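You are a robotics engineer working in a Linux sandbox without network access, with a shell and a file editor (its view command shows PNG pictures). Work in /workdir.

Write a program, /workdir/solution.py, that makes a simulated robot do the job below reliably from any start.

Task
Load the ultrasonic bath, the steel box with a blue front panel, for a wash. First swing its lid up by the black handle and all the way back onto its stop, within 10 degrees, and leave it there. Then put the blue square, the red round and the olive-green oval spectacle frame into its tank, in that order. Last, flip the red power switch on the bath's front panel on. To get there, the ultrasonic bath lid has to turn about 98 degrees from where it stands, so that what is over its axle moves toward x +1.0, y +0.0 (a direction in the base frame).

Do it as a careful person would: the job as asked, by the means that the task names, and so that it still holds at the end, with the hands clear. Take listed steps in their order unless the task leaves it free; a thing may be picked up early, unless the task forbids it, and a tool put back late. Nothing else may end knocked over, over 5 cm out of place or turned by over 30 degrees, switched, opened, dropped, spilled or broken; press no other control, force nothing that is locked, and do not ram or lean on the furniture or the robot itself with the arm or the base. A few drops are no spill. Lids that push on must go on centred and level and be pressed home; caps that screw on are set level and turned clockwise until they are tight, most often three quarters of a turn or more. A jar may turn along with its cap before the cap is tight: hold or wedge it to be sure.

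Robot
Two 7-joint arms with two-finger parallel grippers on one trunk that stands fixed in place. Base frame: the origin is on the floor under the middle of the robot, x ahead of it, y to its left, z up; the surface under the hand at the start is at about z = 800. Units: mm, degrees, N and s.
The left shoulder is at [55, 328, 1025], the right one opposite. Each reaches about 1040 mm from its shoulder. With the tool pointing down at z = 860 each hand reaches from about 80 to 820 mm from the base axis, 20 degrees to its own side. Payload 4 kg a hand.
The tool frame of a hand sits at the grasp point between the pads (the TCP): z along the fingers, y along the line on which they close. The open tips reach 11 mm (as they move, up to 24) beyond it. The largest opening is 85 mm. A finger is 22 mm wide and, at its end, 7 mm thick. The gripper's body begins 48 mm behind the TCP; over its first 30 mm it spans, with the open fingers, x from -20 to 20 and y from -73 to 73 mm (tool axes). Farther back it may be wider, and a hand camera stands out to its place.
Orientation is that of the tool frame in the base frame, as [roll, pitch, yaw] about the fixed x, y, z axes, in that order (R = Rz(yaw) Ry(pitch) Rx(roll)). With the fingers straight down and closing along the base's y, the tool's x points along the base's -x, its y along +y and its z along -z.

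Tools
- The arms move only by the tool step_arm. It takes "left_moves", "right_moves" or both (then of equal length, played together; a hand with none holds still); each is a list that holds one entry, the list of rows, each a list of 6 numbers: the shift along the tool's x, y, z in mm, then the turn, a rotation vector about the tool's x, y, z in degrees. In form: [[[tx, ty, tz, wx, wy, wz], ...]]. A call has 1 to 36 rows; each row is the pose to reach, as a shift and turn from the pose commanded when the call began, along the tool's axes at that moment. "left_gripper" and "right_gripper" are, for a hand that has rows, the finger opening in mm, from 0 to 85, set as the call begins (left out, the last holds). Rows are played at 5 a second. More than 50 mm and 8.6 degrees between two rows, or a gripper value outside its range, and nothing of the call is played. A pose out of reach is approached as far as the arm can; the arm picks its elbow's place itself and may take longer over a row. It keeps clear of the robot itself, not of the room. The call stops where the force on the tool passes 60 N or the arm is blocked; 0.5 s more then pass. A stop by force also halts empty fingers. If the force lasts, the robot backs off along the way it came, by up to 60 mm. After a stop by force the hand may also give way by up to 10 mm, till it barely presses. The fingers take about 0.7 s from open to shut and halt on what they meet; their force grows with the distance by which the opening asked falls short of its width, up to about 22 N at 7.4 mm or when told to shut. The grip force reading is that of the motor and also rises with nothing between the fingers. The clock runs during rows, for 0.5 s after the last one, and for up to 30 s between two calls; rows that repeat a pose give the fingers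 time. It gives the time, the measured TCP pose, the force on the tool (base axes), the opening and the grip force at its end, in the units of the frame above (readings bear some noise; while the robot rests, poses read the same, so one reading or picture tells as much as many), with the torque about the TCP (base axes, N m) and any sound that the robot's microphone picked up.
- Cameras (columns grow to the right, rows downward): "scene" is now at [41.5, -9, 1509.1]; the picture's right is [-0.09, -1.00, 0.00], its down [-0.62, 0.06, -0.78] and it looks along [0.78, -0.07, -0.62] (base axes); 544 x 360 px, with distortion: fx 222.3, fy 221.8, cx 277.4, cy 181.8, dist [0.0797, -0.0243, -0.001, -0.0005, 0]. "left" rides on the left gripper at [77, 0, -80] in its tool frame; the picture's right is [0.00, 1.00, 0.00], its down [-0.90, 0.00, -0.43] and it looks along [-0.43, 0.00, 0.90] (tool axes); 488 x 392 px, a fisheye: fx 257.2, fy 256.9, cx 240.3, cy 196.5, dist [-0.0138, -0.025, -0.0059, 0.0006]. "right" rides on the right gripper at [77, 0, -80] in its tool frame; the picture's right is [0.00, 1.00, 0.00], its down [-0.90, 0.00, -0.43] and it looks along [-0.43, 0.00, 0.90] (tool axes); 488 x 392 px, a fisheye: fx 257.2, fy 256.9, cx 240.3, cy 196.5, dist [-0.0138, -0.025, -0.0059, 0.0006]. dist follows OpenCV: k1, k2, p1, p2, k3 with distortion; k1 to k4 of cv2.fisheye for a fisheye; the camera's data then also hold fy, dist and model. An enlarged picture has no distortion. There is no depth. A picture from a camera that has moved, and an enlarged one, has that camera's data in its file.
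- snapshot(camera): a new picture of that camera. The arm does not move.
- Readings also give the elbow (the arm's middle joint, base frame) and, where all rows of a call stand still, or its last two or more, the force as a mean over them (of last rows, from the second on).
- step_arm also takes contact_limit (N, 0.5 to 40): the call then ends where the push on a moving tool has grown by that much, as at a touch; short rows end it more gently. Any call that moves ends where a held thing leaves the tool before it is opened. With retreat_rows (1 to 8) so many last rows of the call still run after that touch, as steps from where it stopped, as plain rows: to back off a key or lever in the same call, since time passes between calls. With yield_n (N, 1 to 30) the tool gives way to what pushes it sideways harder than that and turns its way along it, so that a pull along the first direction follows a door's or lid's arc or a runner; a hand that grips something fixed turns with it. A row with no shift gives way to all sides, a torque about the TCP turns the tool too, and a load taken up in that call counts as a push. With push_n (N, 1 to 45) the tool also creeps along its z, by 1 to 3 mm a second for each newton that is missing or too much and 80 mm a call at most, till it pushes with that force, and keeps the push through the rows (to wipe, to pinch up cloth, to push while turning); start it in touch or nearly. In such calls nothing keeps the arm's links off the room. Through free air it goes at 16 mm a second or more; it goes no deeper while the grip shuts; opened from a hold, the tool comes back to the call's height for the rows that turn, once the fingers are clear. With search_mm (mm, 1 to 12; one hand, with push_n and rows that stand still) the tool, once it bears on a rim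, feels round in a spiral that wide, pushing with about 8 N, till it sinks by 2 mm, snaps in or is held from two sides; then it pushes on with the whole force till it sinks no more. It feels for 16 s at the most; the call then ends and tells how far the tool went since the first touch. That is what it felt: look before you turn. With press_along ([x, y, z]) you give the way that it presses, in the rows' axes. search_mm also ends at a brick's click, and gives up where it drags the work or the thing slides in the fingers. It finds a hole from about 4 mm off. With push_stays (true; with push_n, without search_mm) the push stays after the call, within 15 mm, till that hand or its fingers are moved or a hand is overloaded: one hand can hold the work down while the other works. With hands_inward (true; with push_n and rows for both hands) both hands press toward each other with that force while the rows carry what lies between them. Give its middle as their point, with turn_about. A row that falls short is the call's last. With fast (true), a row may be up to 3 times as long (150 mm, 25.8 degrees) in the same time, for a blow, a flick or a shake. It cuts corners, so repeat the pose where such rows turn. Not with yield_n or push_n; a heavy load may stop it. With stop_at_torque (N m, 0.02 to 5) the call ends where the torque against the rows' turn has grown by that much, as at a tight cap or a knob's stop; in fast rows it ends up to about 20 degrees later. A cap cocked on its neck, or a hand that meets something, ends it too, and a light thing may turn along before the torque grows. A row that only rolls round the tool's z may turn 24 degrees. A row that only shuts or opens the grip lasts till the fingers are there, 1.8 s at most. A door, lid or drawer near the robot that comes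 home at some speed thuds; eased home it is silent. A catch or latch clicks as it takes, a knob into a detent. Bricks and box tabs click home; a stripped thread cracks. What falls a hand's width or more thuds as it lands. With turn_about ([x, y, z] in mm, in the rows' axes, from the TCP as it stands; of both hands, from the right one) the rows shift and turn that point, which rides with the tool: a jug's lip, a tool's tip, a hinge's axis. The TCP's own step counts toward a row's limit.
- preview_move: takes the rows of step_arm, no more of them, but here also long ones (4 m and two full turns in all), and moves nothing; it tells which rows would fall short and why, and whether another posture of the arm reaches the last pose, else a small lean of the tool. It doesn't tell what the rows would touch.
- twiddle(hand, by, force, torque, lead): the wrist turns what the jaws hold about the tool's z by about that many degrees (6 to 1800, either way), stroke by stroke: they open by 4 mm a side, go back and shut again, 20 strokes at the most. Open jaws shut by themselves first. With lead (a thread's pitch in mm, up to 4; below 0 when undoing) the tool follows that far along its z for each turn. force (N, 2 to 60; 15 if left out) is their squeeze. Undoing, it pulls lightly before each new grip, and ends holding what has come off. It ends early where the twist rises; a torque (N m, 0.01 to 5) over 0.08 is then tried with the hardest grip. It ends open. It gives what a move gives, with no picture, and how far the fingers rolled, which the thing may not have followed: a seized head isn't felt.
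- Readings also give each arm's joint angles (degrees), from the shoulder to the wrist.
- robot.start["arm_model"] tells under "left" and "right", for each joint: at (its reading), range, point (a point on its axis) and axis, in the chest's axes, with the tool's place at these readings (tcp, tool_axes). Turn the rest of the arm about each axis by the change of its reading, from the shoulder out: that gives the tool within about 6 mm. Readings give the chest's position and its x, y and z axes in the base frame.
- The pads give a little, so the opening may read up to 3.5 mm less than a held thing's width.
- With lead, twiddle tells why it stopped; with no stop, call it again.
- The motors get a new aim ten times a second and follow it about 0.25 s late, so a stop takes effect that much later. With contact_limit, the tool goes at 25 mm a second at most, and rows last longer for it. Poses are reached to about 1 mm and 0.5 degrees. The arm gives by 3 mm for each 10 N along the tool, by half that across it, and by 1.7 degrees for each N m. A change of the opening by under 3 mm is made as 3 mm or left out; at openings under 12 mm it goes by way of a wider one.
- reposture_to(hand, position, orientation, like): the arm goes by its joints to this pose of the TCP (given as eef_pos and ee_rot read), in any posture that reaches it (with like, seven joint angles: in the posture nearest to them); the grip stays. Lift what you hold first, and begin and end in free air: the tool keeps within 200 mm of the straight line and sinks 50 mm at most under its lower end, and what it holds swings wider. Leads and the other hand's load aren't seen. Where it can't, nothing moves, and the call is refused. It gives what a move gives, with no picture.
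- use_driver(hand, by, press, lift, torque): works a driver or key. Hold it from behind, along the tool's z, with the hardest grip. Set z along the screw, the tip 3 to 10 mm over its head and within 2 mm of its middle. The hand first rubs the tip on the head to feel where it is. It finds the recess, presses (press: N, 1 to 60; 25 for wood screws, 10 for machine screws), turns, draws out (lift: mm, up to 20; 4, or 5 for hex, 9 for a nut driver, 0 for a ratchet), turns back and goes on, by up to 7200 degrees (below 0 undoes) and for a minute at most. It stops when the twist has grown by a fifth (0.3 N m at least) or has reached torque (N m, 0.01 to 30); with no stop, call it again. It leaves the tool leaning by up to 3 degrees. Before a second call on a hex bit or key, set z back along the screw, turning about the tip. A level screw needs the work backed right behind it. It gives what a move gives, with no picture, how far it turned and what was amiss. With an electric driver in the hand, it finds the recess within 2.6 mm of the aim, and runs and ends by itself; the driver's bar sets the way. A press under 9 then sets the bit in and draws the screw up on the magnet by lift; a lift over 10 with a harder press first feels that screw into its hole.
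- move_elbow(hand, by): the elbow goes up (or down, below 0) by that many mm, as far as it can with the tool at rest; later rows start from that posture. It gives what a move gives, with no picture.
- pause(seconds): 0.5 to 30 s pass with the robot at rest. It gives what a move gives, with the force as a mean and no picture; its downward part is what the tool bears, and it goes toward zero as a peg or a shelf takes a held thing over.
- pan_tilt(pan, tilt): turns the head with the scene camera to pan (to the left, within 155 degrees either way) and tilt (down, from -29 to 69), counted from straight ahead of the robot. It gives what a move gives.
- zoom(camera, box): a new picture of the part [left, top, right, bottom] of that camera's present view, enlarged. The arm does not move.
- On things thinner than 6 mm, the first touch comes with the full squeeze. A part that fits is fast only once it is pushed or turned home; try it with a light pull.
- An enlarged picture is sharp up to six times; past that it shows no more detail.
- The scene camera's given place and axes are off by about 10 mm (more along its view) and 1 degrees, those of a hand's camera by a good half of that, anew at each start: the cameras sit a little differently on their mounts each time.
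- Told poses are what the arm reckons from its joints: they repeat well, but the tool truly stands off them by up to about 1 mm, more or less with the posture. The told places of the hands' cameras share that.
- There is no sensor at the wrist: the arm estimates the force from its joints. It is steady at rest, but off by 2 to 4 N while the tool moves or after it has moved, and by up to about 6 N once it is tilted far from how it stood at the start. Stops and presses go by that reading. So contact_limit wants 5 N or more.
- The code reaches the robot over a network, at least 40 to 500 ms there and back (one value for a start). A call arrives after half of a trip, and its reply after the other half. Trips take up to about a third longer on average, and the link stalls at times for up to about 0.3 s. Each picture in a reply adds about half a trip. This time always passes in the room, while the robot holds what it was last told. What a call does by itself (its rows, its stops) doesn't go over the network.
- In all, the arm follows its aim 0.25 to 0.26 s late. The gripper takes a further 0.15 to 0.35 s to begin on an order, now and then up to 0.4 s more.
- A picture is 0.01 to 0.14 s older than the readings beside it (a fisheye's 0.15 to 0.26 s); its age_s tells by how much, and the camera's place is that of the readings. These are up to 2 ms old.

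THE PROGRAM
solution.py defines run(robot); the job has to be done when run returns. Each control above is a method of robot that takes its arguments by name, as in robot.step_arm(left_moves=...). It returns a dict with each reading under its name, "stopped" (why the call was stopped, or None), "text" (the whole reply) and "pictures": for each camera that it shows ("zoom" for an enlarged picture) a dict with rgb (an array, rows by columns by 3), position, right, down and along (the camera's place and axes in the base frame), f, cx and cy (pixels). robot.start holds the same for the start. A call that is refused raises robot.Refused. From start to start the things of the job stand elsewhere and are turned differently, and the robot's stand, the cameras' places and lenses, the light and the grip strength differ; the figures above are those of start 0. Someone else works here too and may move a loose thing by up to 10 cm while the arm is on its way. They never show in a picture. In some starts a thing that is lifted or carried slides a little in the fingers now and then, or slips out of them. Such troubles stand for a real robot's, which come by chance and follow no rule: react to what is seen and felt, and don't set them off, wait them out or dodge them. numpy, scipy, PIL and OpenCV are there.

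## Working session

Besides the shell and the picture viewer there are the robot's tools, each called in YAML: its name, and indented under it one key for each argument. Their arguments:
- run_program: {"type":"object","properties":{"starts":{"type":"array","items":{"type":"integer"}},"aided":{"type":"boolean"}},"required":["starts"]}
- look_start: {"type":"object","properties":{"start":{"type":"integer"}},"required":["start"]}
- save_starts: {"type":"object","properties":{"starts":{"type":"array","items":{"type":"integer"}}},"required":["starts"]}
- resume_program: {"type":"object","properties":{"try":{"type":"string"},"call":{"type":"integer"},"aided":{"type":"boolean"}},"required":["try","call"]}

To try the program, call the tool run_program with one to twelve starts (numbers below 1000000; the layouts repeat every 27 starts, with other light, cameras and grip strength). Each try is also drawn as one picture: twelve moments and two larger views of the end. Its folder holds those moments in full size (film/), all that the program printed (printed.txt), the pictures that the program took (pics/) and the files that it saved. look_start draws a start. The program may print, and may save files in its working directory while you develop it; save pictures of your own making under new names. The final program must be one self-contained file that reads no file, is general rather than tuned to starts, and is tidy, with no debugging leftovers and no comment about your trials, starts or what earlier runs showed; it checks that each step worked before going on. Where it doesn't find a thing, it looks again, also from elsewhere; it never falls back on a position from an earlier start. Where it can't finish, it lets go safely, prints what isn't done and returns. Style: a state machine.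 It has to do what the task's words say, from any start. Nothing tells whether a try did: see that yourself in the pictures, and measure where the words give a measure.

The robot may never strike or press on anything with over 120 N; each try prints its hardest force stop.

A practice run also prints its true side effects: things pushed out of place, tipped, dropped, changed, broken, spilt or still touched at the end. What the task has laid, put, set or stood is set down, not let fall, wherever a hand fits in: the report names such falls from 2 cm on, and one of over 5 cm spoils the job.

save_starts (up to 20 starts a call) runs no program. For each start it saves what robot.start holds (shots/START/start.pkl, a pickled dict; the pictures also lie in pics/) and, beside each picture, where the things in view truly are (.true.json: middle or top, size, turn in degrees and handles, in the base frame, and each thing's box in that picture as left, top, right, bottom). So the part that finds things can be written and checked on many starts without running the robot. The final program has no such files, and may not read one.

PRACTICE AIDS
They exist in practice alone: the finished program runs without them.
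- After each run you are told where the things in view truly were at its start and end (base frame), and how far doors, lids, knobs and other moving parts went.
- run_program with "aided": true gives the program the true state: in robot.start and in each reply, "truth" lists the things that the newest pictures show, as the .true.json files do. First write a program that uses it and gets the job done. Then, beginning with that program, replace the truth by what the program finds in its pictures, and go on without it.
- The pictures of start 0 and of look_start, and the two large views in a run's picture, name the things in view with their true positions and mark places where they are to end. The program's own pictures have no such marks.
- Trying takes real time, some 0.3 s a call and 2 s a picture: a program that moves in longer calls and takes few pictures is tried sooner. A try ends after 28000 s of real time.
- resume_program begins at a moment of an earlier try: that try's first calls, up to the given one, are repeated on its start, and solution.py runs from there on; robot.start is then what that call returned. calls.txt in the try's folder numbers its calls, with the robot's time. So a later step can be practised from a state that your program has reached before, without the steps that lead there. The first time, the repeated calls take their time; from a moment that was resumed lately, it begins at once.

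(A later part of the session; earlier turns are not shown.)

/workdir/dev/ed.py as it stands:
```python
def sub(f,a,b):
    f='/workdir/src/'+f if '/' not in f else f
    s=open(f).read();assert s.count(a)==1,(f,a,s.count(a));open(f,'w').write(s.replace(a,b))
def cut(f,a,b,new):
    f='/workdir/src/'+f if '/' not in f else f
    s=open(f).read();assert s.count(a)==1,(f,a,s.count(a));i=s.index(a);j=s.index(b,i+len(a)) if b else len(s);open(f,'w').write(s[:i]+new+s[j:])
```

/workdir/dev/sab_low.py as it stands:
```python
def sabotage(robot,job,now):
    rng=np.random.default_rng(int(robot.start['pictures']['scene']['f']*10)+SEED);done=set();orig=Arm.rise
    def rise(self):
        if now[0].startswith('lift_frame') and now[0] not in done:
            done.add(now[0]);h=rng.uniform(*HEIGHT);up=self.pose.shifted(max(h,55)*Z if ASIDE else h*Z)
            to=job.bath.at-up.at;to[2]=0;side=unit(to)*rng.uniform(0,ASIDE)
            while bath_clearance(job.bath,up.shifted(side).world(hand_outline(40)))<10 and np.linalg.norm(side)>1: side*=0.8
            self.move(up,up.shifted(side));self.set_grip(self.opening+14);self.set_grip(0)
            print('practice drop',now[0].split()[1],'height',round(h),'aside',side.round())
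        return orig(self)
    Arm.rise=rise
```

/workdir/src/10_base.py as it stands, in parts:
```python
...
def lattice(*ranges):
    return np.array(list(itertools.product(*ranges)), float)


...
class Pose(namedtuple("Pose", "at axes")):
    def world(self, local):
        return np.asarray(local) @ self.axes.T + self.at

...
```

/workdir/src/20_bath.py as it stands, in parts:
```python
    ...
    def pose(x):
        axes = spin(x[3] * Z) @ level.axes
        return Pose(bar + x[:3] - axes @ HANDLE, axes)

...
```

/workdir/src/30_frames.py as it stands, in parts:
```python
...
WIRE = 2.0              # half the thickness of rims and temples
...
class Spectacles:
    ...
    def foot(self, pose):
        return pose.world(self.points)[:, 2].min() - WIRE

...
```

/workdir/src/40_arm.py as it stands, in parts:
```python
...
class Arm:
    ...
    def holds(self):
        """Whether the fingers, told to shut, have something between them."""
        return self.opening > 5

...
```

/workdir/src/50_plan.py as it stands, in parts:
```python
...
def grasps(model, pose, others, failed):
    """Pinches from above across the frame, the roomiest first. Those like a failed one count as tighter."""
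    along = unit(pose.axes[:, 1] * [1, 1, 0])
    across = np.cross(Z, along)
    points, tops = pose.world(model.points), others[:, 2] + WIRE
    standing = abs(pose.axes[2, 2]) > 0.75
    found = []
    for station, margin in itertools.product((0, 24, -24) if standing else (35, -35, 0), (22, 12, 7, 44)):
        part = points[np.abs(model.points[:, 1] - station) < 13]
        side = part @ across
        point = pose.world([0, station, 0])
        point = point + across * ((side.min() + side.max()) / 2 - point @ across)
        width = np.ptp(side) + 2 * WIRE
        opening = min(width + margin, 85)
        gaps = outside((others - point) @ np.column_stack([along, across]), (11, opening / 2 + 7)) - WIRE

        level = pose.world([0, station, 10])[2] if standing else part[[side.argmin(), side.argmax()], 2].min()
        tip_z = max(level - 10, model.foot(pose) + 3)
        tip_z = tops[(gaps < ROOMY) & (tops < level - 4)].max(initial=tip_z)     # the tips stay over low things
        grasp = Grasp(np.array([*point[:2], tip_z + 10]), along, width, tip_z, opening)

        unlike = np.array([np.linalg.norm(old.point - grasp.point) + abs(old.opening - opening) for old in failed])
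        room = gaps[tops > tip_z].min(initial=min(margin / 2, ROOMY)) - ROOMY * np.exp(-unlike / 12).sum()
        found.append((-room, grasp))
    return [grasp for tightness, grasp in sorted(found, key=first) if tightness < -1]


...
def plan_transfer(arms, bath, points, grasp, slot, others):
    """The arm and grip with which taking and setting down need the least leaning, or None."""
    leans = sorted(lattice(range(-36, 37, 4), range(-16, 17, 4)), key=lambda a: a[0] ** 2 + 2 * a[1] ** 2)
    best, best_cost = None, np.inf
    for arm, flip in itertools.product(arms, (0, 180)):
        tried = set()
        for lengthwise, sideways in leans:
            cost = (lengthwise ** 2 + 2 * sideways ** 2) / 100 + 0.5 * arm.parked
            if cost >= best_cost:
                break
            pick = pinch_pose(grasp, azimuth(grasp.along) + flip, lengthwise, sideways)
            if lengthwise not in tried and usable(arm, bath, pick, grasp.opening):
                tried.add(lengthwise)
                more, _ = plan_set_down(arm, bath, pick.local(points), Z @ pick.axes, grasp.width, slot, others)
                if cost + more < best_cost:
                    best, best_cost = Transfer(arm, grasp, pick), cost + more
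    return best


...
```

```bash
cd /workdir/dev && python - <<'E'
from ed import *
P='50_plan.py'
sub(P,'''        level = pose.world([0, station, 10])[2] if standing else part[[side.argmin(), side.argmax()], 2].min()
        tip_z = max(level - 10, model.foot(pose) + 3)
''','''        level = pose.world([0, station, 10])[2] if standing else part[[side.argmin(), side.argmax()], 2].min()
        tip_z = np.clip(level - 10, foot + 3, foot + 23)
''')
sub(P,"    points, tops = pose.world(model.points), others[:, 2] + WIRE\n","    points, foot, tops = pose.world(model.points), model.foot(pose), others[:, 2] + WIRE\n")
E
python t15.py 1 | grep -c -E "NONE|m12|m 7|m44|st.2[0-9]"; echo 'SEED=1;HEIGHT=(25,110);ASIDE=0' > cfg.py; cd ..; ./build.sh dev/spy.py dev/sab_low.py dev/cfg.py;  awk '/===== lift_frame oval/{p=1} p' runs/017_start5/log.txt | grep -E "=====|TROUBLE|plan_tr|frame olive|true|stopped" | cut -c1-150 | grep -v "===== recover" | sed -n 1,40p
```

```text
0
1477 solution.py
# ===== lift_frame oval
# confirm_frame olive oval frame 0.53209424 [ 499.7  217.  1051.7] y[-14  99   2] z[19  0 98]
#       true [485.0, 218.0, 811.0] -100.0 90
# ===== set_down_frame oval
# TROUBLE the hand is empty
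# ===== locate_frame oval
# search_frame olive oval frame 0.81417227 [483.9 202.6 806.1] y[22 97 -8] z[-97  22   3]
#       true [485.0, 218.0, 811.0] -100.0 90
# ===== view_frame oval
# plan_transfer  right w25 o32 pick [482.8 202.8 829. ] [ 0.  -0.   0.  77.4]
# search_frame olive oval frame 0.771049 [484.  218.4 807.8] y[17 98 -4] z[-98  17  -7]
#       true [485.0, 218.0, 811.0] -100.0 90
# ===== pick_frame oval
# plan_transfer  right w27 o39 pick [482.4 218.6 828.9] [ 0.  -0.   0.  80.2]
# confirm_frame olive oval frame 0.7660498 [484.1 218.3 807.9] y[17 98 -4] z[-98  17  -3]
#       true [485.0, 218.0, 811.0] -100.0 90
191 step_arm right 413.5 [484.0, 218.5, 838.3] F [1.3, 1.8, 1.6] w 39.2 q [ 41.  72. -54.  34.  51.  86.  13.] elb 1160 ["stopped in row 2 (right hand
# TROUBLE the fingers met something beside the olive oval frame
# ===== view_frame oval
# plan_transfer  right w40 o47 pick [478.2 183.9 827.6] [ 0.  -0.   0.  80.2]
# search_frame olive oval frame 0.76526445 [484.2 218.3 806.5] y[18 98 -4] z[-98  18  -7]
#       true [485.0, 218.0, 811.0] -100.0 90
# ===== pick_frame oval
# plan_transfer  right w40 o47 pick [478.2 183.8 827.6] [ 0.  -0.   0.  79.7]
# confirm_frame olive oval frame 0.760597 [484.3 218.2 807.9] y[18 98 -3] z[-98  17 -14]
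#       true [485.0, 218.0, 811.0] -100.0 90
# ===== lift_frame oval
# confirm_frame olive oval frame 0.85119444 [ 485.4  221.8 1047.1] y[20 98 -1] z[-97  19 -11]
#       true [487.0, 221.0, 1050.0] -101.0 92
# ===== set_down_frame oval
216 step_arm right 476.3 [571.5, -129.1, 919.2] F [-0.8, 2.9, 1.0] w 40.0 q [ -8.  47. -52.  77.  33.  70. -44.] elb 1313 ["stopped in row 1 (right ha
# ===== check_tank oval
#       true [606.0, -268.0, 915.0] -177.0 0
#       true [605.0, -201.0, 910.0] -180.0 90
# search_frame olive oval frame 0.84591883 [ 606.5 -127.2  902.2] y[100   0  -4] z[ -1  99 -14]
#       true [607.0, -128.0, 901.0] 179.0 90
# ===== count_frame oval
# ===== press_switch
228 step_arm right 502.8 [454.7, -63.8, 868.0] F [-4.4, 0.6, -1.2] w 0.0 q [ 18.  40. -50. 126.  97.  61. -47.] elb 1349 ['heard: click', "stopped in 
# ===== check_power
```

run_program:
  starts: [16,3,7,10]
  aided: true

```text
start 16: the program ran to its end; ended at 465 s after 236 calls; force stops 0; side effects: none; picture: runs/018_start16/film.png
truly, at the start (base frame, mm): ultrasonic bath lid middle [663.0, -100.0, 985.0], turned to -0.0 degrees (shut 0.0, open 98.0); square spectacle frame middle [587.0, 230.0, 825.0], turned -90.0 degrees; round spectacle frame middle [647.0, 230.0, 827.0], turned -90.0 degrees; oval spectacle frame middle [708.0, 230.0, 824.0], turned -90.0 degrees; ultrasonic bath power switch middle [526.0, 35.0, 845.0], turned to -0.0 degrees (shut 0.0, open 20.0); ultrasonic bath start button middle [528.0, -220.0, 856.0], slid to -0.0 (shut 0.0, open 4.0); measuring jug middle [641.0, -420.0, 872.0], turned -90.0 degrees; right temple middle [593.0, 226.0, 830.0], turned to 0.0 degrees (shut 0.0, open 90.0); left temple middle [602.0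, 233.0, 830.0], turned to 8.0 degrees (shut 8.0, open 90.0); blow-off stand air button middle [635.0, 400.0, 846.0], slid to -0.0 (shut 0.0, open 4.0); unwashed dish middle [621.0, 230.0, 811.0], turned -90.0 degrees; right temple middle [653.0, 226.0, 830.0], turned to 0.0 degrees (shut 0.0, open 90.0); left temple middle [662.0, 233.0, 830.0], turned to 8.0 degrees (shut 8.0, open 90.0); ultrasonic bath timer middle [523.0, -38.0, 847.0], turned to 0.0 degrees (shut 0.0, open 90.0)
truly, at the end (base frame, mm): ultrasonic bath lid middle [813.0, -100.0, 1121.0], turned to 98.0 degrees (shut 0.0, open 98.0); ultrasonic tank middle [665.0, -100.0, 934.0], turned -90.0 degrees; ultrasonic bath power switch middle [526.0, 35.0, 847.0], turned to 20.0 degrees (shut 0.0, open 20.0); measuring jug middle [641.0, -420.0, 872.0], turned -90.0 degrees; blow-off stand air button middle [635.0, 400.0, 846.0], slid to -0.0 (shut 0.0, open 4.0); ultrasonic bath start button middle [528.0, -220.0, 856.0], slid to -0.0 (shut 0.0, open 4.0); plano lens blank middle [375.0, 820.0, 804.0], turned 90.0 degrees
truly, parts that move: ultrasonic bath lid turns from 0 (shut) to 98 (open) degrees: -0 at the start, -0 to 98 on the way, 98 at the end; ultrasonic bath power switch turns from 0 (shut) to 20 (open) degrees: -0 at the start, -0 to 20 on the way, 20 at the end; ultrasonic bath start button slides from 0 (shut) to 4 (open) mm: -0 at the start, -0 to -0 on the way, -0 at the end; right temple turns from 0 (shut) to 90 (open) degrees: 0 at the start, 0 to 0 on the way, 0 at the end; left temple turns from 8 (shut) to 90 (open) degrees: 8 at the start, 8 to 8 on the way, 8 at the end; blow-off stand air button slides from 0 (shut) to 4 (open) mm: -0 at the start, -0 to -0 on the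 way, -0 at the end; right temple turns from 0 (shut) to 90 (open) degrees: 0 at the start, 0 to 0 on the way, 0 at the end; left temple turns from 8 (shut) to 90 (open) degrees: 8 at the start, 8 to 8 on the way, 8 at the end
practice drop square height 60 aside [ 0. -0.  0.]
set_down_frame: the hand is empty
The blue square frame is not in the hand.
lift_frame: the hand's picture did not show the blue square frame
practice drop round height 60 aside [-0. -0.  0.]
set_down_frame: the hand is empty
The red round frame is not in the hand.
practice drop oval height 91 aside [-0. -0.  0.]
set_down_frame: the hand is empty
The olive oval frame is not in the hand.
Done.

start 3: the program ran to its end; ended at 431 s after 207 calls; force stops 0; side effects: none; picture: runs/018_start3/film.png
truly, at the start (base frame, mm): ultrasonic bath lid middle [663.0, -50.0, 985.0], turned to -0.0 degrees (shut 0.0, open 98.0); square spectacle frame middle [334.0, 280.0, 825.0], turned -90.0 degrees; round spectacle frame middle [394.0, 280.0, 827.0], turned -90.0 degrees; oval spectacle frame middle [455.0, 280.0, 824.0], turned -90.0 degrees; ultrasonic bath power switch middle [526.0, 85.0, 845.0], turned to -0.0 degrees (shut 0.0, open 20.0); measuring jug middle [388.0, -370.0, 872.0], turned -90.0 degrees; left temple middle [349.0, 283.0, 830.0], turned to 8.0 degrees (shut 8.0, open 90.0); left temple middle [409.0, 283.0, 830.0], turned to 8.0 degrees (shut 8.0, open 90.0); right temple middle [400.0, 276.0, 830.0], turned to 0.0 degrees (shut 0.0, open 90.0); right temple middle [340.0, 276.0, 830.0], turned to 0.0 degrees (shut 0.0, open 90.0); right temple middle [460.0, 276.0, 829.0], turned to -0.0 degrees (shut 0.0, open 90.0); left temple middle [470.0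, 283.0, 829.0], turned to 8.0 degrees (shut 8.0, open 90.0); unwashed dish middle [368.0, 280.0, 811.0], turned -90.0 degrees; ultrasonic bath start button middle [528.0, -170.0, 856.0], slid to -0.0 (shut 0.0, open 4.0); blow-off stand air button middle [635.0, 450.0, 846.0], slid to -0.0 (shut 0.0, open 4.0)
truly, at the end (base frame, mm): ultrasonic bath lid middle [813.0, -50.0, 1121.0], turned to 98.0 degrees (shut 0.0, open 98.0); ultrasonic tank middle [665.0, -50.0, 934.0], turned -90.0 degrees; ultrasonic bath power switch middle [526.0, 85.0, 847.0], turned to 20.0 degrees (shut 0.0, open 20.0); measuring jug middle [388.0, -370.0, 872.0], turned -90.0 degrees; blow-off stand air button middle [635.0, 450.0, 846.0], slid to -0.0 (shut 0.0, open 4.0); unwashed dish middle [369.0, 280.0, 811.0], turned -90.0 degrees
truly, parts that move: ultrasonic bath lid turns from 0 (shut) to 98 (open) degrees: -0 at the start, -0 to 98 on the way, 98 at the end; ultrasonic bath power switch turns from 0 (shut) to 20 (open) degrees: -0 at the start, -0 to 20 on the way, 20 at the end; left temple turns from 8 (shut) to 90 (open) degrees: 8 at the start, 8 to 8 on the way, 8 at the end; left temple turns from 8 (shut) to 90 (open) degrees: 8 at the start, 8 to 8 on the way, 8 at the end; right temple turns from 0 (shut) to 90 (open) degrees: 0 at the start, 0 to 0 on the way, 0 at the end; right temple turns from 0 (shut) to 90 (open) degrees: 0 at the start, 0 to 0 on the way, 0 at the end; right temple turns from 0 (shut) to 90 (open) degrees: -0 at the start, -0 to -0 on the way, -0 at the end; left temple turns from 8 (shut) to 90 (open) degrees: 8 at the start, 8 to 8 on the way, 8 at the end
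practice drop square height 34 aside [ 0. -0.  0.]
set_down_frame: the hand is empty
The blue square frame is not in the hand.
practice drop round height 86 aside [ 0. -0.  0.]
set_down_frame: the hand is empty
The red round frame is not in the hand.
practice drop oval height 56 aside [ 0. -0.  0.]
set_down_frame: the hand is empty
The olive oval frame is not in the hand.
Done.

start 7: the program ran to its end; ended at 440 s after 205 calls; force stops 0; side effects: none; picture: runs/018_start7/film.png
truly, at the start (base frame, mm): ultrasonic bath lid middle [663.0, -100.0, 985.0], turned to -0.0 degrees (shut 0.0, open 98.0); square spectacle frame middle [431.0, 336.0, 825.0], turned -90.0 degrees; round spectacle frame middle [491.0, 336.0, 827.0], turned -90.0 degrees; oval spectacle frame middle [551.0, 336.0, 824.0], turned -90.0 degrees; ultrasonic bath power switch middle [526.0, 35.0, 845.0], turned to -0.0 degrees (shut 0.0, open 20.0); measuring jug middle [485.0, -314.0, 873.0], turned -90.0 degrees; right temple middle [437.0, 332.0, 830.0], turned to 0.0 degrees (shut 0.0, open 90.0); left temple middle [446.0, 339.0, 830.0], turned to 8.0 degrees (shut 8.0, open 90.0); right temple middle [497.0, 332.0, 830.0], turned to 0.0 degrees (shut 0.0, open 90.0); left temple middle [506.0, 339.0, 830.0], turned to 8.0 degrees (shut 8.0, open 90.0); ultrasonic bath start button middle [528.0, -220.0, 856.0], slid to -0.0 (shut 0.0, open 4.0); unwashed dish middle [465.0, 336.0, 811.0], turned -90.0 degrees; right temple middle [556.0, 332.0, 829.0], turned to 0.0 degrees (shut 0.0, open 90.0); left temple middle [566.0, 339.0, 829.0], turned to 8.0 degrees (shut 8.0, open 90.0); blow-off stand air button middle [635.0, 400.0, 846.0], slid to -0.0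 (shut 0.0, open 4.0); ultrasonic bath timer middle [523.0, -38.0, 847.0], turned to 0.0 degrees (shut 0.0, open 90.0)
truly, at the end (base frame, mm): ultrasonic bath lid middle [813.0, -100.0, 1121.0], turned to 98.0 degrees (shut 0.0, open 98.0); ultrasonic tank middle [665.0, -100.0, 934.0], turned -90.0 degrees; ultrasonic bath power switch middle [526.0, 35.0, 847.0], turned to 20.0 degrees (shut 0.0, open 20.0); measuring jug middle [485.0, -314.0, 873.0], turned -90.0 degrees; blow-off stand air button middle [635.0, 400.0, 846.0], slid to -0.0 (shut 0.0, open 4.0); unwashed dish middle [476.0, 336.0, 811.0], turned -86.0 degrees; ultrasonic bath start button middle [528.0, -220.0, 856.0], slid to -0.0 (shut 0.0, open 4.0)
truly, parts that move: ultrasonic bath lid turns from 0 (shut) to 98 (open) degrees: -0 at the start, -0 to 98 on the way, 98 at the end; ultrasonic bath power switch turns from 0 (shut) to 20 (open) degrees: -0 at the start, -0 to 20 on the way, 20 at the end; right temple turns from 0 (shut) to 90 (open) degrees: 0 at the start, 0 to 0 on the way, 0 at the end; left temple turns from 8 (shut) to 90 (open) degrees: 8 at the start, 8 to 8 on the way, 8 at the end; right temple turns from 0 (shut) to 90 (open) degrees: 0 at the start, 0 to 0 on the way, 0 at the end; left temple turns from 8 (shut) to 90 (open) degrees: 8 at the start, 8 to 8 on the way, 8 at the end; ultrasonic bath start button slides from 0 (shut) to 4 (open) mm: -0 at the start, -0 to -0 on the way, -0 at the end; right temple turns from 0 (shut) to 90 (open) degrees: 0 at the start, 0 to 0 on the way, -0 at the end
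practice drop square height 66 aside [ 0. -0.  0.]
set_down_frame: the hand is empty
The blue square frame is not in the hand.
practice drop round height 43 aside [ 0. -0.  0.]
set_down_frame: the hand is empty
The red round frame is not in the hand.
practice drop oval height 90 aside [ 0. -0.  0.]
set_down_frame: the hand is empty
The olive oval frame is not in the hand.
Done.

start 10: the program ran to its end; ended at 460 s after 235 calls; force stops 0; side effects: none; picture: runs/018_start10/film.png
truly, at the start (base frame, mm): ultrasonic bath lid middle [613.0, -50.0, 985.0], turned to -0.0 degrees (shut 0.0, open 98.0); square spectacle frame middle [545.0, 280.0, 825.0], turned -90.0 degrees; round spectacle frame middle [605.0, 280.0, 827.0], turned -90.0 degrees; oval spectacle frame middle [666.0, 280.0, 824.0], turned -90.0 degrees; ultrasonic bath power switch middle [476.0, 85.0, 845.0], turned to -0.0 degrees (shut 0.0, open 20.0); ultrasonic bath start button middle [478.0, -170.0, 856.0], slid to -0.0 (shut 0.0, open 4.0); measuring jug middle [599.0, -370.0, 872.0], turned -90.0 degrees; right temple middle [551.0, 276.0, 830.0], turned to 0.0 degrees (shut 0.0, open 90.0); left temple middle [560.0, 283.0, 830.0], turned to 8.0 degrees (shut 8.0, open 90.0); blow-off stand air button middle [585.0, 450.0, 846.0], slid to -0.0 (shut 0.0, open 4.0); right temple middle [611.0, 276.0, 830.0], turned to 0.0 degrees (shut 0.0, open 90.0); unwashed dish middle [579.0, 280.0, 811.0], turned -90.0 degrees; left temple middle [620.0, 283.0, 830.0], turned to 8.0 degrees (shut 8.0, open 90.0); right temple middle [671.0, 276.0, 829.0], turned to -0.0 degrees (shut 0.0, open 90.0); left temple middle [681.0, 283.0, 829.0], turned to 8.0 degrees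 (shut 8.0, open 90.0); ultrasonic bath timer middle [473.0, 12.0, 847.0], turned to 0.0 degrees (shut 0.0, open 90.0)
truly, at the end (base frame, mm): ultrasonic bath lid middle [763.0, -50.0, 1121.0], turned to 98.0 degrees (shut 0.0, open 98.0); ultrasonic tank middle [615.0, -50.0, 934.0], turned -90.0 degrees; ultrasonic bath power switch middle [476.0, 85.0, 847.0], turned to 20.0 degrees (shut 0.0, open 20.0); blow-off stand air button middle [585.0, 450.0, 846.0], slid to -0.0 (shut 0.0, open 4.0); measuring jug middle [599.0, -370.0, 872.0], turned -90.0 degrees; unwashed dish middle [579.0, 280.0, 811.0], turned -90.0 degrees
truly, parts that move: ultrasonic bath lid turns from 0 (shut) to 98 (open) degrees: -0 at the start, -0 to 98 on the way, 98 at the end; ultrasonic bath power switch turns from 0 (shut) to 20 (open) degrees: -0 at the start, -0 to 20 on the way, 20 at the end; ultrasonic bath start button slides from 0 (shut) to 4 (open) mm: -0 at the start, -0 to -0 on the way, -0 at the end; right temple turns from 0 (shut) to 90 (open) degrees: 0 at the start, 0 to 0 on the way, 0 at the end; left temple turns from 8 (shut) to 90 (open) degrees: 8 at the start, 8 to 8 on the way, 8 at the end; blow-off stand air button slides from 0 (shut) to 4 (open) mm: -0 at the start, -0 to -0 on the way, -0 at the end; right temple turns from 0 (shut) to 90 (open) degrees: 0 at the start, 0 to 0 on the way, 0 at the end; left temple turns from 8 (shut) to 90 (open) degrees: 8 at the start, 8 to 8 on the way, 8 at the end
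practice drop square height 45 aside [ 0. -0.  0.]
set_down_frame: the hand is empty
The blue square frame is not in the hand.
practice drop round height 64 aside [ 0. -0.  0.]
set_down_frame: the hand is empty
The red round frame is not in the hand.
set_down_frame: the hand is empty
The red round frame is not in the hand.
practice drop oval height 95 aside [-0. -0.  0.]
set_down_frame: the hand is empty
The olive oval frame is not in the hand.
Done.
```

```bash
cd /workdir; for s in 16 3 7 10; do echo $s; grep -A6 "===== check_tank oval" runs/018_start$s/log.txt | grep true | cut -c1-80; awk '/===== check_tank oval/,/===== count_frame oval/' runs/018_start$s/log.txt | grep -A1 "olive" | cut -c1-100; done; echo; awk '/===== locate_frame square/{n++} n==2' runs/018_start16/log.txt | sed '/===== count_frame square/q' | grep -A1 -E "frame blue|plan_tr|TROUBLE|===== (lift|slide)" | grep -v "^--" | cut -c1-130 | grep -v preview | head -40; echo;  awk '/===== locate_frame round/{n++} n==1' runs/018_start10/log.txt | grep -A1 -E "frame red|plan_tr|TROUBLE|===== (lift|slide)" | grep -v "^--" | cut -c1-130| grep -v preview | head -30
```

```text
16
#       true [651.0, -144.0, 901.0] 0.0 90
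#       true [665.0, -65.0, 910.0] 13.0 90
# search_frame olive oval frame 0.87812245 [635.2   4.2 904.5] y[ 96  27 -11] z[-28  96  -7]
#       true [637.0, 2.0, 910.0] 16.0 90
3
#       true [653.0, -117.0, 915.0] -177.0 0
#       true [653.0, -49.0, 901.0] 2.0 90
# search_frame olive oval frame 0.8328938 [655.8  22.6 896.5] y[100  -1  -4] z[  1  99 -14]
#       true [660.0, 24.0, 901.0] -180.0 90
7
#       true [662.0, -169.0, 915.0] -174.0 0
#       true [635.0, -100.0, 901.0] 0.0 90
# search_frame olive oval frame 0.8222701 [633.  -38.7 903.2] y[ 99   0 -10] z[ -2  99 -14]
#       true [632.0, -38.0, 901.0] 179.0 90
10
#       true [590.0, -119.0, 915.0] -174.0 0
#       true [608.0, -43.0, 914.0] 178.0 146
# search_frame olive oval frame 0.8294833 [609.7  47.  899.7] y[87 49 -4] z[-49  85 -17]
#       true [610.0, 45.0, 901.0] -151.0 90

# search_frame blue square frame 0.864689 [563.8 236.2 809.3] y[  6 100  -6] z[-100    7    7]
#       true [576.0, 242.0, 811.0] -92.0 90
# plan_transfer  right w38 o50 pick [562.5 234.4 830.9] [ 7.7 -4.5  0.  86.7]
# search_frame blue square frame 0.7933924 [577.2 241.1 810.6] y[  5 100  -2] z[-99   4 -14]
#       true [576.0, 242.0, 811.0] -92.0 90
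# plan_transfer  right w43 o65 pick [577.5 273.5 832.7] [11.6 -8.4  0.  88.1]
# confirm_frame blue square frame 0.7456904 [576.6 241.1 810.8] y[  4 100   2] z[-97   4 -24]
#       true [576.0, 242.0, 811.0] -92.0 90
# ===== lift_frame square
73 step_arm right 149.6 [570.1, 263.9, 1056.2] F [0.7, -0.6, -1.9] w 10.5 q [50. 54.  7. 24. -8. 77. 41.] elb 1270 []
# confirm_frame blue square frame 0.41208625 [ 578.6  244.6 1036.4] y[22 97  4] z[-96  21  18]
#       true [596.0, 248.0, 1043.0] -70.0 126
# TROUBLE the hand's picture did not show the blue square frame
# ===== recover square
# plan_transfer  right w43 o55 pick [574.5 205.1 840.8] [ 3.8 -4.2  0.  87.8]
# search_frame blue square frame 0.820089 [598.3 256.8 808. ] y[-67  75   2] z[-73 -65 -21]
#       true [596.0, 259.0, 811.0] -48.0 90
# plan_transfer  left w37 o49 pick [597.1 259.4 829.7] [ -8.9  -8.    0.  -48.2]
96 step_arm right 198.9 [416.6, -529.3, 1145.7] F [2.5, 1.2, 0.1] w 60.1 q [  3.  15.  44.  74. -10.  95.  -6.] elb 1430 []
# confirm_frame blue square frame 0.80093944 [597.  257.5 811.5] y[-66  75   5] z[-74 -64 -21]
#       true [596.0, 259.0, 811.0] -48.0 90
# ===== lift_frame square
105 step_arm left 221.1 [590.5, 266.9, 1059.3] F [1.1, -0.5, 1.0] w 7.0 q [-11.  26. -21.  73.   2.  73.  40.] elb 1403 []
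# confirm_frame blue square frame 0.7359259 [ 595.1  274.6 1035.3] y[-66  70  27] z[-74 -65 -13]
#       true [597.0, 276.0, 1035.0] -50.0 89
# search_frame blue square frame 0.8788573 [ 650.7 -142.8  905.9] y[-98   2  17] z[ -6 -98 -20]
#       true [651.0, -144.0, 901.0] 0.0 90

# search_frame red round frame 0.87230796 [636.5 294.5 822.9] y[26 96 11] z[ 97 -26  -3]
#       true [628.0, 294.0, 820.0] -103.0 90
# plan_transfer  left w25 o37 pick [636.6 294.5 837. ] [ 0.  -0.   0.  74.8]
# search_frame red round frame 0.8149346 [626.6 295.6 819.7] y[23 96 16] z[ 97 -22 -11]
#       true [628.0, 294.0, 820.0] -103.0 90
# plan_transfer  left w25 o32 pick [627.1 295.5 839.4] [ 0.  -0.   0.  76.4]
# confirm_frame red round frame 0.80064553 [627.4 295.7 820.6] y[23 96 17] z[ 97 -24   3]
#       true [628.0, 294.0, 820.0] -103.0 90
# ===== lift_frame round
126 step_arm left 250.4 [627.2, 295.0, 1059.6] F [-0.2, -1.1, -1.5] w 5.8 q [ -1.  38. -10.  51.   6.  92. -84.] elb 1359 []
# confirm_frame red round frame 0.47364068 [ 624.5  289.4 1032.6] y[10 96 28] z[ 89   4 -46]
#       true [624.0, 295.0, 1039.0] -104.0 179
# TROUBLE the hand is empty
# ===== recover round
```

```bash
cd /workdir && sed -n '/^126 step_arm/,/===== locate_frame/p' runs/018_start10/log.txt | cut -c1-260; cat runs/01[78]*/log.txt | grep -A1 "===== recover" | grep -o " w [0-9.]*" | sort | uniq -c | sort -k3 -n | head -8; cd dev && python - <<'E'
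from ed import *
P='50_plan.py'
cut(P,'    leans = sorted(lattice','    best, best_cost = None','''    leans = lattice(range(-36, 37, 4), range(-16, 17, 4))
    costs = leans ** 2 @ [0.01, 0.02 * (grasp.width / 25) ** 3]       # leant sideways, a wide grip misses with one tip
''')
sub(P,'''        for lengthwise, sideways in leans:
            cost = (lengthwise ** 2 + 2 * sideways ** 2) / 100 + 0.5 * arm.parked
''','''        for cost, (lengthwise, sideways) in sorted(zip(costs + 0.5 * arm.parked, leans), key=first):
''')
sub('40_arm.py','return self.opening > 5','return self.opening > 1.5')
E
python t15.py 2 | cut -c1-150 | sed -n '1p;4p;8p;11p;17p'; python t15.py 3 | grep -c -E "NONE|m12|m 7|m44|st.2[0-9]"; echo 'SEED=2;HEIGHT=(55,130);ASIDE=200' > cfg.py; cd ..; ./build.sh dev/spy.py dev/sab_low.py dev/cfg.py
```

```text
126 step_arm left 250.4 [627.2, 295.0, 1059.6] F [-0.2, -1.1, -1.5] w 5.8 q [ -1.  38. -10.  51.   6.  92. -84.] elb 1359 []
128 snapshot ['taken']
# confirm_frame red round frame 0.47364068 [ 624.5  289.4 1032.6] y[10 96 28] z[ 89   4 -46]
#       true [624.0, 295.0, 1039.0] -104.0 179
# ===== set_down_frame round
129 preview_move ['every row is in reach']
130 step_arm left 256.2 [605.1, -51.5, 1064.9] F [0.5, 0.4, -0.6] w 5.0 q [ 32.  56. -21.  16.  19. 105. -38.] elb 1265 []
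131 step_arm left 261.5 [604.7, -50.9, 951.0] F [0.4, 2.5, -1.0] w 5.0 q [ 29.  58. -24.  32.  20.  92. -42.] elb 1248 []
132 step_arm left 263.1 [604.6, -50.9, 943.3] F [0.7, 1.9, 0.6] w 5.0 q [ 29.  58. -24.  33.  20.  91. -42.] elb 1248 ["stopped in row 1 (left hand): the force on the tool changed by as much as was asked; the commanded pose now lies on the row's line, as far a
# TROUBLE the hand is empty
# ===== recover round
133 step_arm left 264.6 [604.6, -51.1, 943.4] F [1.0, 1.9, 0.2] w 5.0 q [ 29.  58. -24.  33.  20.  91. -42.] elb 1248 []
134 step_arm left 266.4 [604.6, -51.0, 943.4] F [1.0, 2.0, 0.2] w 13.0 q [ 29.  58. -24.  33.  20.  91. -42.] elb 1248 []
135 step_arm left 267.6 [604.9, -51.8, 1012.2] F [1.4, -0.8, -1.6] w 13.0 q [ 32.  61. -22.  14.  20. 106. -38.] elb 1232 []
136 step_arm left 272.5 [422.4, 531.6, 1140.6] F [0.4, 0.2, -0.4] w 13.0 q [-36.  14.  -9.  73.   2.  93. -18.] elb 1433 []
# ===== locate_frame round
     23  w 0.0
      1  w 5.0
      1  w 30.0
      1  w 37.8
      1  w 42.5
      1  w 46.0
      1  w 47.2
      1  w 49.1
0 0.8s r st -0 m22 tip825 c0.0 [-11. -67.] | l st -0 m22 tip825 c0.2 [-10.   6.] | l st -0 m22 tip823 c0.4 [-30.  78.]
3 0.6s r st  0 m22 tip824 c0.0 [-10. -66.] | r st -0 m22 tip825 c0.0 [-10.   6.] | l st  0 m22 tip824 c0.0 [-10.  78.]
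7 0.8s r st -0 m22 tip825 c0.0 [-10. -66.] | l st -0 m22 tip825 c0.2 [-9.  5.] | l st  0 m22 tip823 c0.4 [-30.  78.]
10 0.2s l st  0 m22 tip824 c0.4 [-30. -66.] | l st -0 m22 tip825 c0.0 [-11.   6.] | l st  1 m22 tip825 c0.0 [-9. 78.]
16 0.7s r st  1 m22 tip825 c0.0 [ -9. -67.] | l st -1 m22 tip825 c0.7 [-30.   6.] | l st -0 m22 tip825 c0.0 [-10.  78.]
0
1477 solution.py
```

run_program:
  starts: [0,4,11,23]
  aided: true

```text
start 0: the program ran to its end; ended at 347 s after 183 calls; force stops 0; side effects: dirty frame was dropped, not set down; round spectacle frame was let fall 6 cm into its place; picture: runs/019_start0/film.png
truly, at the start (base frame, mm): ultrasonic bath lid middle [663.0, -100.0, 985.0], turned to -0.0 degrees (shut 0.0, open 98.0); square spectacle frame middle [585.0, 230.0, 825.0], turned -90.0 degrees; round spectacle frame middle [645.0, 230.0, 827.0], turned -90.0 degrees; oval spectacle frame middle [706.0, 230.0, 824.0], turned -90.0 degrees; ultrasonic bath power switch middle [526.0, 35.0, 845.0], turned to -0.0 degrees (shut 0.0, open 20.0); ultrasonic bath start button middle [528.0, -220.0, 856.0], slid to -0.0 (shut 0.0, open 4.0); measuring jug middle [639.0, -420.0, 872.0], turned -90.0 degrees; right temple middle [591.0, 226.0, 830.0], turned to 0.0 degrees (shut 0.0, open 90.0); left temple middle [600.0, 233.0, 830.0], turned to 8.0 degrees (shut 8.0, open 90.0); blow-off stand air button middle [635.0, 400.0, 846.0], slid to -0.0 (shut 0.0, open 4.0); unwashed dish middle [619.0, 230.0, 811.0], turned -90.0 degrees; right temple middle [651.0, 226.0, 830.0], turned to 0.0 degrees (shut 0.0, open 90.0); left temple middle [660.0, 233.0, 830.0], turned to 8.0 degrees (shut 8.0, open 90.0); ultrasonic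 bath timer middle [523.0, -38.0, 847.0], turned to 0.0 degrees (shut 0.0, open 90.0)
truly, at the end (base frame, mm): ultrasonic bath lid middle [813.0, -100.0, 1121.0], turned to 98.0 degrees (shut 0.0, open 98.0); ultrasonic tank middle [665.0, -100.0, 934.0], turned -90.0 degrees; round spectacle frame middle [590.0, 112.0, 807.0], turned -8.0 degrees; oval spectacle frame middle [706.0, 230.0, 824.0], turned -90.0 degrees; ultrasonic bath power switch middle [526.0, 35.0, 845.0], turned to -0.0 degrees (shut 0.0, open 20.0); measuring jug middle [639.0, -420.0, 872.0], turned -90.0 degrees; blow-off stand air button middle [635.0, 400.0, 846.0], slid to -0.0 (shut 0.0, open 4.0); ultrasonic bath start button middle [528.0, -220.0, 856.0], slid to -0.0 (shut 0.0, open 4.0); plano lens blank middle [375.0, 820.0, 804.0], turned 90.0 degrees
truly, parts that move: ultrasonic bath lid turns from 0 (shut) to 98 (open) degrees: -0 at the start, -0 to 98 on the way, 98 at the end; ultrasonic bath power switch turns from 0 (shut) to 20 (open) degrees: -0 at the start, -0 to -0 on the way, -0 at the end; ultrasonic bath start button slides from 0 (shut) to 4 (open) mm: -0 at the start, -0 to -0 on the way, -0 at the end; right temple turns from 0 (shut) to 90 (open) degrees: 0 at the start, 0 to 0 on the way, 0 at the end; left temple turns from 8 (shut) to 90 (open) degrees: 8 at the start, 8 to 8 on the way, 8 at the end; blow-off stand air button slides from 0 (shut) to 4 (open) mm: -0 at the start, -0 to -0 on the way, -0 at the end; right temple turns from 0 (shut) to 90 (open) degrees: 0 at the start, 0 to 0 on the way, 0 at the end; left temple turns from 8 (shut) to 90 (open) degrees: 8 at the start, 8 to 8 on the way, 8 at the end
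practice drop square height 74 aside [  3. -13.   0.]
set_down_frame: the hand is empty
The blue square frame is not in the hand.
practice drop round height 59 aside [  3. -67.   0.]
set_down_frame: the hand is empty
The red round frame is not in the hand.
slide_frame: no hand can take the red round frame as it lies
slide_frame: no hand can take the red round frame as it lies
slide_frame: no hand can take the red round frame as it lies
slide_frame: no hand can take the red round frame as it lies
Not done: the red round frame is not in the tank; the olive oval frame is not in the tank; the power is not on

start 4: the program ran to its end; ended at 437 s after 207 calls; force stops 0; side effects: none; picture: runs/019_start4/film.png
truly, at the start (base frame, mm): ultrasonic bath lid middle [663.0, -250.0, 985.0], turned to -0.0 degrees (shut 0.0, open 98.0); square spectacle frame middle [476.0, 80.0, 825.0], turned -90.0 degrees; round spectacle frame middle [536.0, 80.0, 827.0], turned -90.0 degrees; oval spectacle frame middle [597.0, 80.0, 824.0], turned -90.0 degrees; ultrasonic bath power switch middle [526.0, -115.0, 845.0], turned to -0.0 degrees (shut 0.0, open 20.0); ultrasonic bath start button middle [528.0, -370.0, 856.0], slid to -0.0 (shut 0.0, open 4.0); ultrasonic bath timer middle [523.0, -188.0, 847.0], turned to 0.0 degrees (shut 0.0, open 90.0); measuring jug middle [530.0, -570.0, 872.0], turned -90.0 degrees; blow-off stand air button middle [635.0, 250.0, 846.0], slid to -0.0 (shut 0.0, open 4.0); left temple middle [491.0, 83.0, 830.0], turned to 8.0 degrees (shut 8.0, open 90.0); right temple middle [482.0, 76.0, 830.0], turned to 0.0 degrees (shut 0.0, open 90.0); left temple middle [551.0, 83.0, 830.0], turned to 8.0 degrees (shut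 8.0, open 90.0); right temple middle [542.0, 76.0, 830.0], turned to 0.0 degrees (shut 0.0, open 90.0); unwashed dish middle [510.0, 80.0, 811.0], turned -90.0 degrees
truly, at the end (base frame, mm): ultrasonic bath lid middle [813.0, -250.0, 1121.0], turned to 98.0 degrees (shut 0.0, open 98.0); square spectacle frame middle [658.0, -321.0, 901.0], turned 2.0 degrees; ultrasonic tank middle [665.0, -250.0, 934.0], turned -90.0 degrees; round spectacle frame middle [650.0, -251.0, 901.0], turned -172.0 degrees; oval spectacle frame middle [652.0, -150.0, 901.0], turned 31.0 degrees; ultrasonic bath power switch middle [526.0, -115.0, 847.0], turned to 20.0 degrees (shut 0.0, open 20.0); measuring jug middle [530.0, -570.0, 872.0], turned -90.0 degrees; ultrasonic bath start button middle [528.0, -370.0, 856.0], slid to -0.0 (shut 0.0, open 4.0); plano lens blank middle [375.0, 670.0, 804.0], turned 90.0 degrees; left temple middle [655.0, -325.0, 916.0], turned to 8.0 degrees (shut 8.0, open 90.0); right temple middle [661.0, -325.0, 906.0], turned to 0.0 degrees (shut 0.0, open 90.0); left temple middle [653.0, -249.0, 916.0], turned to 8.0 degrees (shut 8.0, open 90.0); right temple middle [646.0, -250.0, 906.0], turned to 0.0 degrees (shut 0.0, open 90.0)
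truly, parts that move: ultrasonic bath lid turns from 0 (shut) to 98 (open) degrees: -0 at the start, -0 to 98 on the way, 98 at the end; ultrasonic bath power switch turns from 0 (shut) to 20 (open) degrees: -0 at the start, -0 to 20 on the way, 20 at the end; ultrasonic bath start button slides from 0 (shut) to 4 (open) mm: -0 at the start, -0 to -0 on the way, -0 at the end; ultrasonic bath timer turns from 0 (shut) to 90 (open) degrees: 0 at the start, 0 to 0 on the way, 0 at the end; blow-off stand air button slides from 0 (shut) to 4 (open) mm: -0 at the start, -0 to -0 on the way, -0 at the end; left temple turns from 8 (shut) to 90 (open) degrees: 8 at the start, 8 to 8 on the way, 8 at the end; right temple turns from 0 (shut) to 90 (open) degrees: 0 at the start, 0 to 0 on the way, 0 at the end; left temple turns from 8 (shut) to 90 (open) degrees: 8 at the start, 8 to 8 on the way, 8 at the end
practice drop square height 90 aside [ 34. -61.   0.]
set_down_frame: the hand is empty
The blue square frame is not in the hand.
practice drop round height 97 aside [  48. -128.    0.]
set_down_frame: the hand is empty
The red round frame is not in the hand.
practice drop oval height 56 aside [  3. -14.   0.]
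set_down_frame: the hand is empty
The olive oval frame is not in the hand.
Done.

start 11: the program ran to its end; ended at 461 s after 205 calls; force stops 1, the hardest at 60 N; side effects: none; picture: runs/019_start11/film.png
truly, at the start (base frame, mm): ultrasonic bath lid middle [663.0, -100.0, 985.0], turned to -0.0 degrees (shut 0.0, open 98.0); square spectacle frame middle [476.0, 230.0, 825.0], turned -90.0 degrees; round spectacle frame middle [536.0, 230.0, 827.0], turned -90.0 degrees; oval spectacle frame middle [597.0, 230.0, 824.0], turned -90.0 degrees; ultrasonic bath power switch middle [526.0, 35.0, 845.0], turned to -0.0 degrees (shut 0.0, open 20.0); measuring jug middle [530.0, -420.0, 872.0], turned -90.0 degrees; ultrasonic bath start button middle [528.0, -220.0, 856.0], slid to -0.0 (shut 0.0, open 4.0); right temple middle [482.0, 226.0, 830.0], turned to 0.0 degrees (shut 0.0, open 90.0); left temple middle [491.0, 233.0, 830.0], turned to 8.0 degrees (shut 8.0, open 90.0); right temple middle [542.0, 226.0, 830.0], turned to 0.0 degrees (shut 0.0, open 90.0); left temple middle [551.0, 233.0, 830.0], turned to 8.0 degrees (shut 8.0, open 90.0); unwashed dish middle [510.0, 230.0, 811.0], turned -90.0 degrees; blow-off stand air button middle [635.0, 400.0, 846.0], slid to -0.0 (shut 0.0, open 4.0); right temple middle [602.0, 226.0, 829.0], turned to -0.0 degrees (shut 0.0, open 90.0); left temple middle [612.0, 233.0, 829.0], turned to 8.0 degrees (shut 8.0, open 90.0); ultrasonic bath timer middle [523.0, -38.0, 847.0], turned to 0.0 degrees (shut 0.0, open 90.0)
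truly, at the end (base frame, mm): ultrasonic bath lid middle [813.0, -100.0, 1121.0], turned to 98.0 degrees (shut 0.0, open 98.0); ultrasonic tank middle [665.0, -100.0, 934.0], turned -90.0 degrees; oval spectacle frame middle [701.0, -7.0, 948.0], turned -96.0 degrees; ultrasonic bath power switch middle [526.0, 35.0, 847.0], turned to 20.0 degrees (shut 0.0, open 20.0); measuring jug middle [530.0, -420.0, 872.0], turned -90.0 degrees; blow-off stand air button middle [635.0, 400.0, 846.0], slid to -0.0 (shut 0.0, open 4.0); ultrasonic bath start button middle [528.0, -220.0, 856.0], slid to -0.0 (shut 0.0, open 4.0); plano lens blank middle [375.0, 820.0, 804.0], turned 90.0 degrees
truly, parts that move: ultrasonic bath lid turns from 0 (shut) to 98 (open) degrees: -0 at the start, -0 to 98 on the way, 98 at the end; ultrasonic bath power switch turns from 0 (shut) to 20 (open) degrees: -0 at the start, -0 to 20 on the way, 20 at the end; ultrasonic bath start button slides from 0 (shut) to 4 (open) mm: -0 at the start, -0 to -0 on the way, -0 at the end; right temple turns from 0 (shut) to 90 (open) degrees: 0 at the start, 0 to 0 on the way, 0 at the end; left temple turns from 8 (shut) to 90 (open) degrees: 8 at the start, 8 to 8 on the way, 8 at the end; right temple turns from 0 (shut) to 90 (open) degrees: 0 at the start, 0 to 0 on the way, 0 at the end; left temple turns from 8 (shut) to 90 (open) degrees: 8 at the start, 8 to 8 on the way, 8 at the end; blow-off stand air button slides from 0 (shut) to 4 (open) mm: -0 at the start, -0 to -0 on the way, -0 at the end
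practice drop square height 103 aside [ 25. -45.   0.]
set_down_frame: the hand is empty
The blue square frame is not in the hand.
practice drop round height 82 aside [ 35. -92.   0.]
set_down_frame: the hand is empty
The red round frame is not in the hand.
practice drop oval height 96 aside [  9. -49.   0.]
set_down_frame: the hand is empty
The olive oval frame is not in the hand.
Done.

start 23: the program ran to its end; ended at 415 s after 203 calls; force stops 0; side effects: none; picture: runs/019_start23/film.png
truly, at the start (base frame, mm): ultrasonic bath lid middle [663.0, -250.0, 985.0], turned to -0.0 degrees (shut 0.0, open 98.0); square spectacle frame middle [431.0, 135.0, 825.0], turned -90.0 degrees; round spectacle frame middle [491.0, 135.0, 827.0], turned -90.0 degrees; oval spectacle frame middle [552.0, 135.0, 824.0], turned -90.0 degrees; ultrasonic bath power switch middle [526.0, -115.0, 845.0], turned to -0.0 degrees (shut 0.0, open 20.0); ultrasonic bath start button middle [528.0, -370.0, 856.0], slid to -0.0 (shut 0.0, open 4.0); measuring jug middle [485.0, -516.0, 872.0], turned -90.0 degrees; ultrasonic bath timer middle [523.0, -188.0, 847.0], turned to 0.0 degrees (shut 0.0, open 90.0); left temple middle [446.0, 138.0, 830.0], turned to 8.0 degrees (shut 8.0, open 90.0); right temple middle [437.0, 131.0, 830.0], turned to 0.0 degrees (shut 0.0, open 90.0); left temple middle [506.0, 138.0, 830.0], turned to 8.0 degrees (shut 8.0, open 90.0); right temple middle [497.0, 131.0, 830.0], turned to 0.0 degrees (shut 0.0, open 90.0); unwashed dish middle [465.0, 135.0, 811.0], turned -90.0 degrees; blow-off stand air button middle [635.0, 250.0, 846.0], slid to -0.0 (shut 0.0, open 4.0); right temple middle [557.0, 131.0, 829.0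], turned to -0.0 degrees (shut 0.0, open 90.0); left temple middle [567.0, 138.0, 829.0], turned to 8.0 degrees (shut 8.0, open 90.0)
truly, at the end (base frame, mm): ultrasonic bath lid middle [813.0, -250.0, 1121.0], turned to 98.0 degrees (shut 0.0, open 98.0); square spectacle frame middle [657.0, -318.0, 915.0], turned -174.0 degrees; ultrasonic tank middle [665.0, -250.0, 934.0], turned -90.0 degrees; round spectacle frame middle [655.0, -255.0, 910.0], turned 1.0 degrees; oval spectacle frame middle [651.0, -168.0, 901.0], turned 168.0 degrees; ultrasonic bath power switch middle [526.0, -115.0, 847.0], turned to 20.0 degrees (shut 0.0, open 20.0); measuring jug middle [485.0, -516.0, 872.0], turned -90.0 degrees; ultrasonic bath start button middle [528.0, -370.0, 856.0], slid to -0.0 (shut 0.0, open 4.0); plano lens blank middle [375.0, 670.0, 804.0], turned 90.0 degrees; right temple middle [654.0, -323.0, 920.0], turned to 0.0 degrees (shut 0.0, open 90.0); left temple middle [662.0, -332.0, 920.0], turned to 8.0 degrees (shut 8.0, open 90.0); right temple middle [658.0, -253.0, 904.0], turned to 0.2 degrees (shut 0.0, open 90.0); left temple middle [650.0, -253.0, 896.0], turned to 8.0 degrees (shut 8.0, open 90.0)
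truly, parts that move: ultrasonic bath lid turns from 0 (shut) to 98 (open) degrees: -0 at the start, -0 to 98 on the way, 98 at the end; ultrasonic bath power switch turns from 0 (shut) to 20 (open) degrees: -0 at the start, -0 to 20 on the way, 20 at the end; ultrasonic bath start button slides from 0 (shut) to 4 (open) mm: -0 at the start, -0 to -0 on the way, -0 at the end; ultrasonic bath timer turns from 0 (shut) to 90 (open) degrees: 0 at the start, 0 to 0 on the way, 0 at the end; left temple turns from 8 (shut) to 90 (open) degrees: 8 at the start, 8 to 8 on the way, 8 at the end; right temple turns from 0 (shut) to 90 (open) degrees: 0 at the start, 0 to 0 on the way, 0 at the end; left temple turns from 8 (shut) to 90 (open) degrees: 8 at the start, 8 to 8 on the way, 8 at the end; right temple turns from 0 (shut) to 90 (open) degrees: 0 at the start, 0 to 0 on the way, 0 at the end
practice drop square height 55 aside [ 38. -64.   0.]
set_down_frame: the hand is empty
The blue square frame is not in the hand.
practice drop round height 121 aside [ 26. -59.   0.]
set_down_frame: the hand is empty
The red round frame is not in the hand.
practice drop oval height 92 aside [ 22. -82.   0.]
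set_down_frame: the hand is empty
The olive oval frame is not in the hand.
Done.
```

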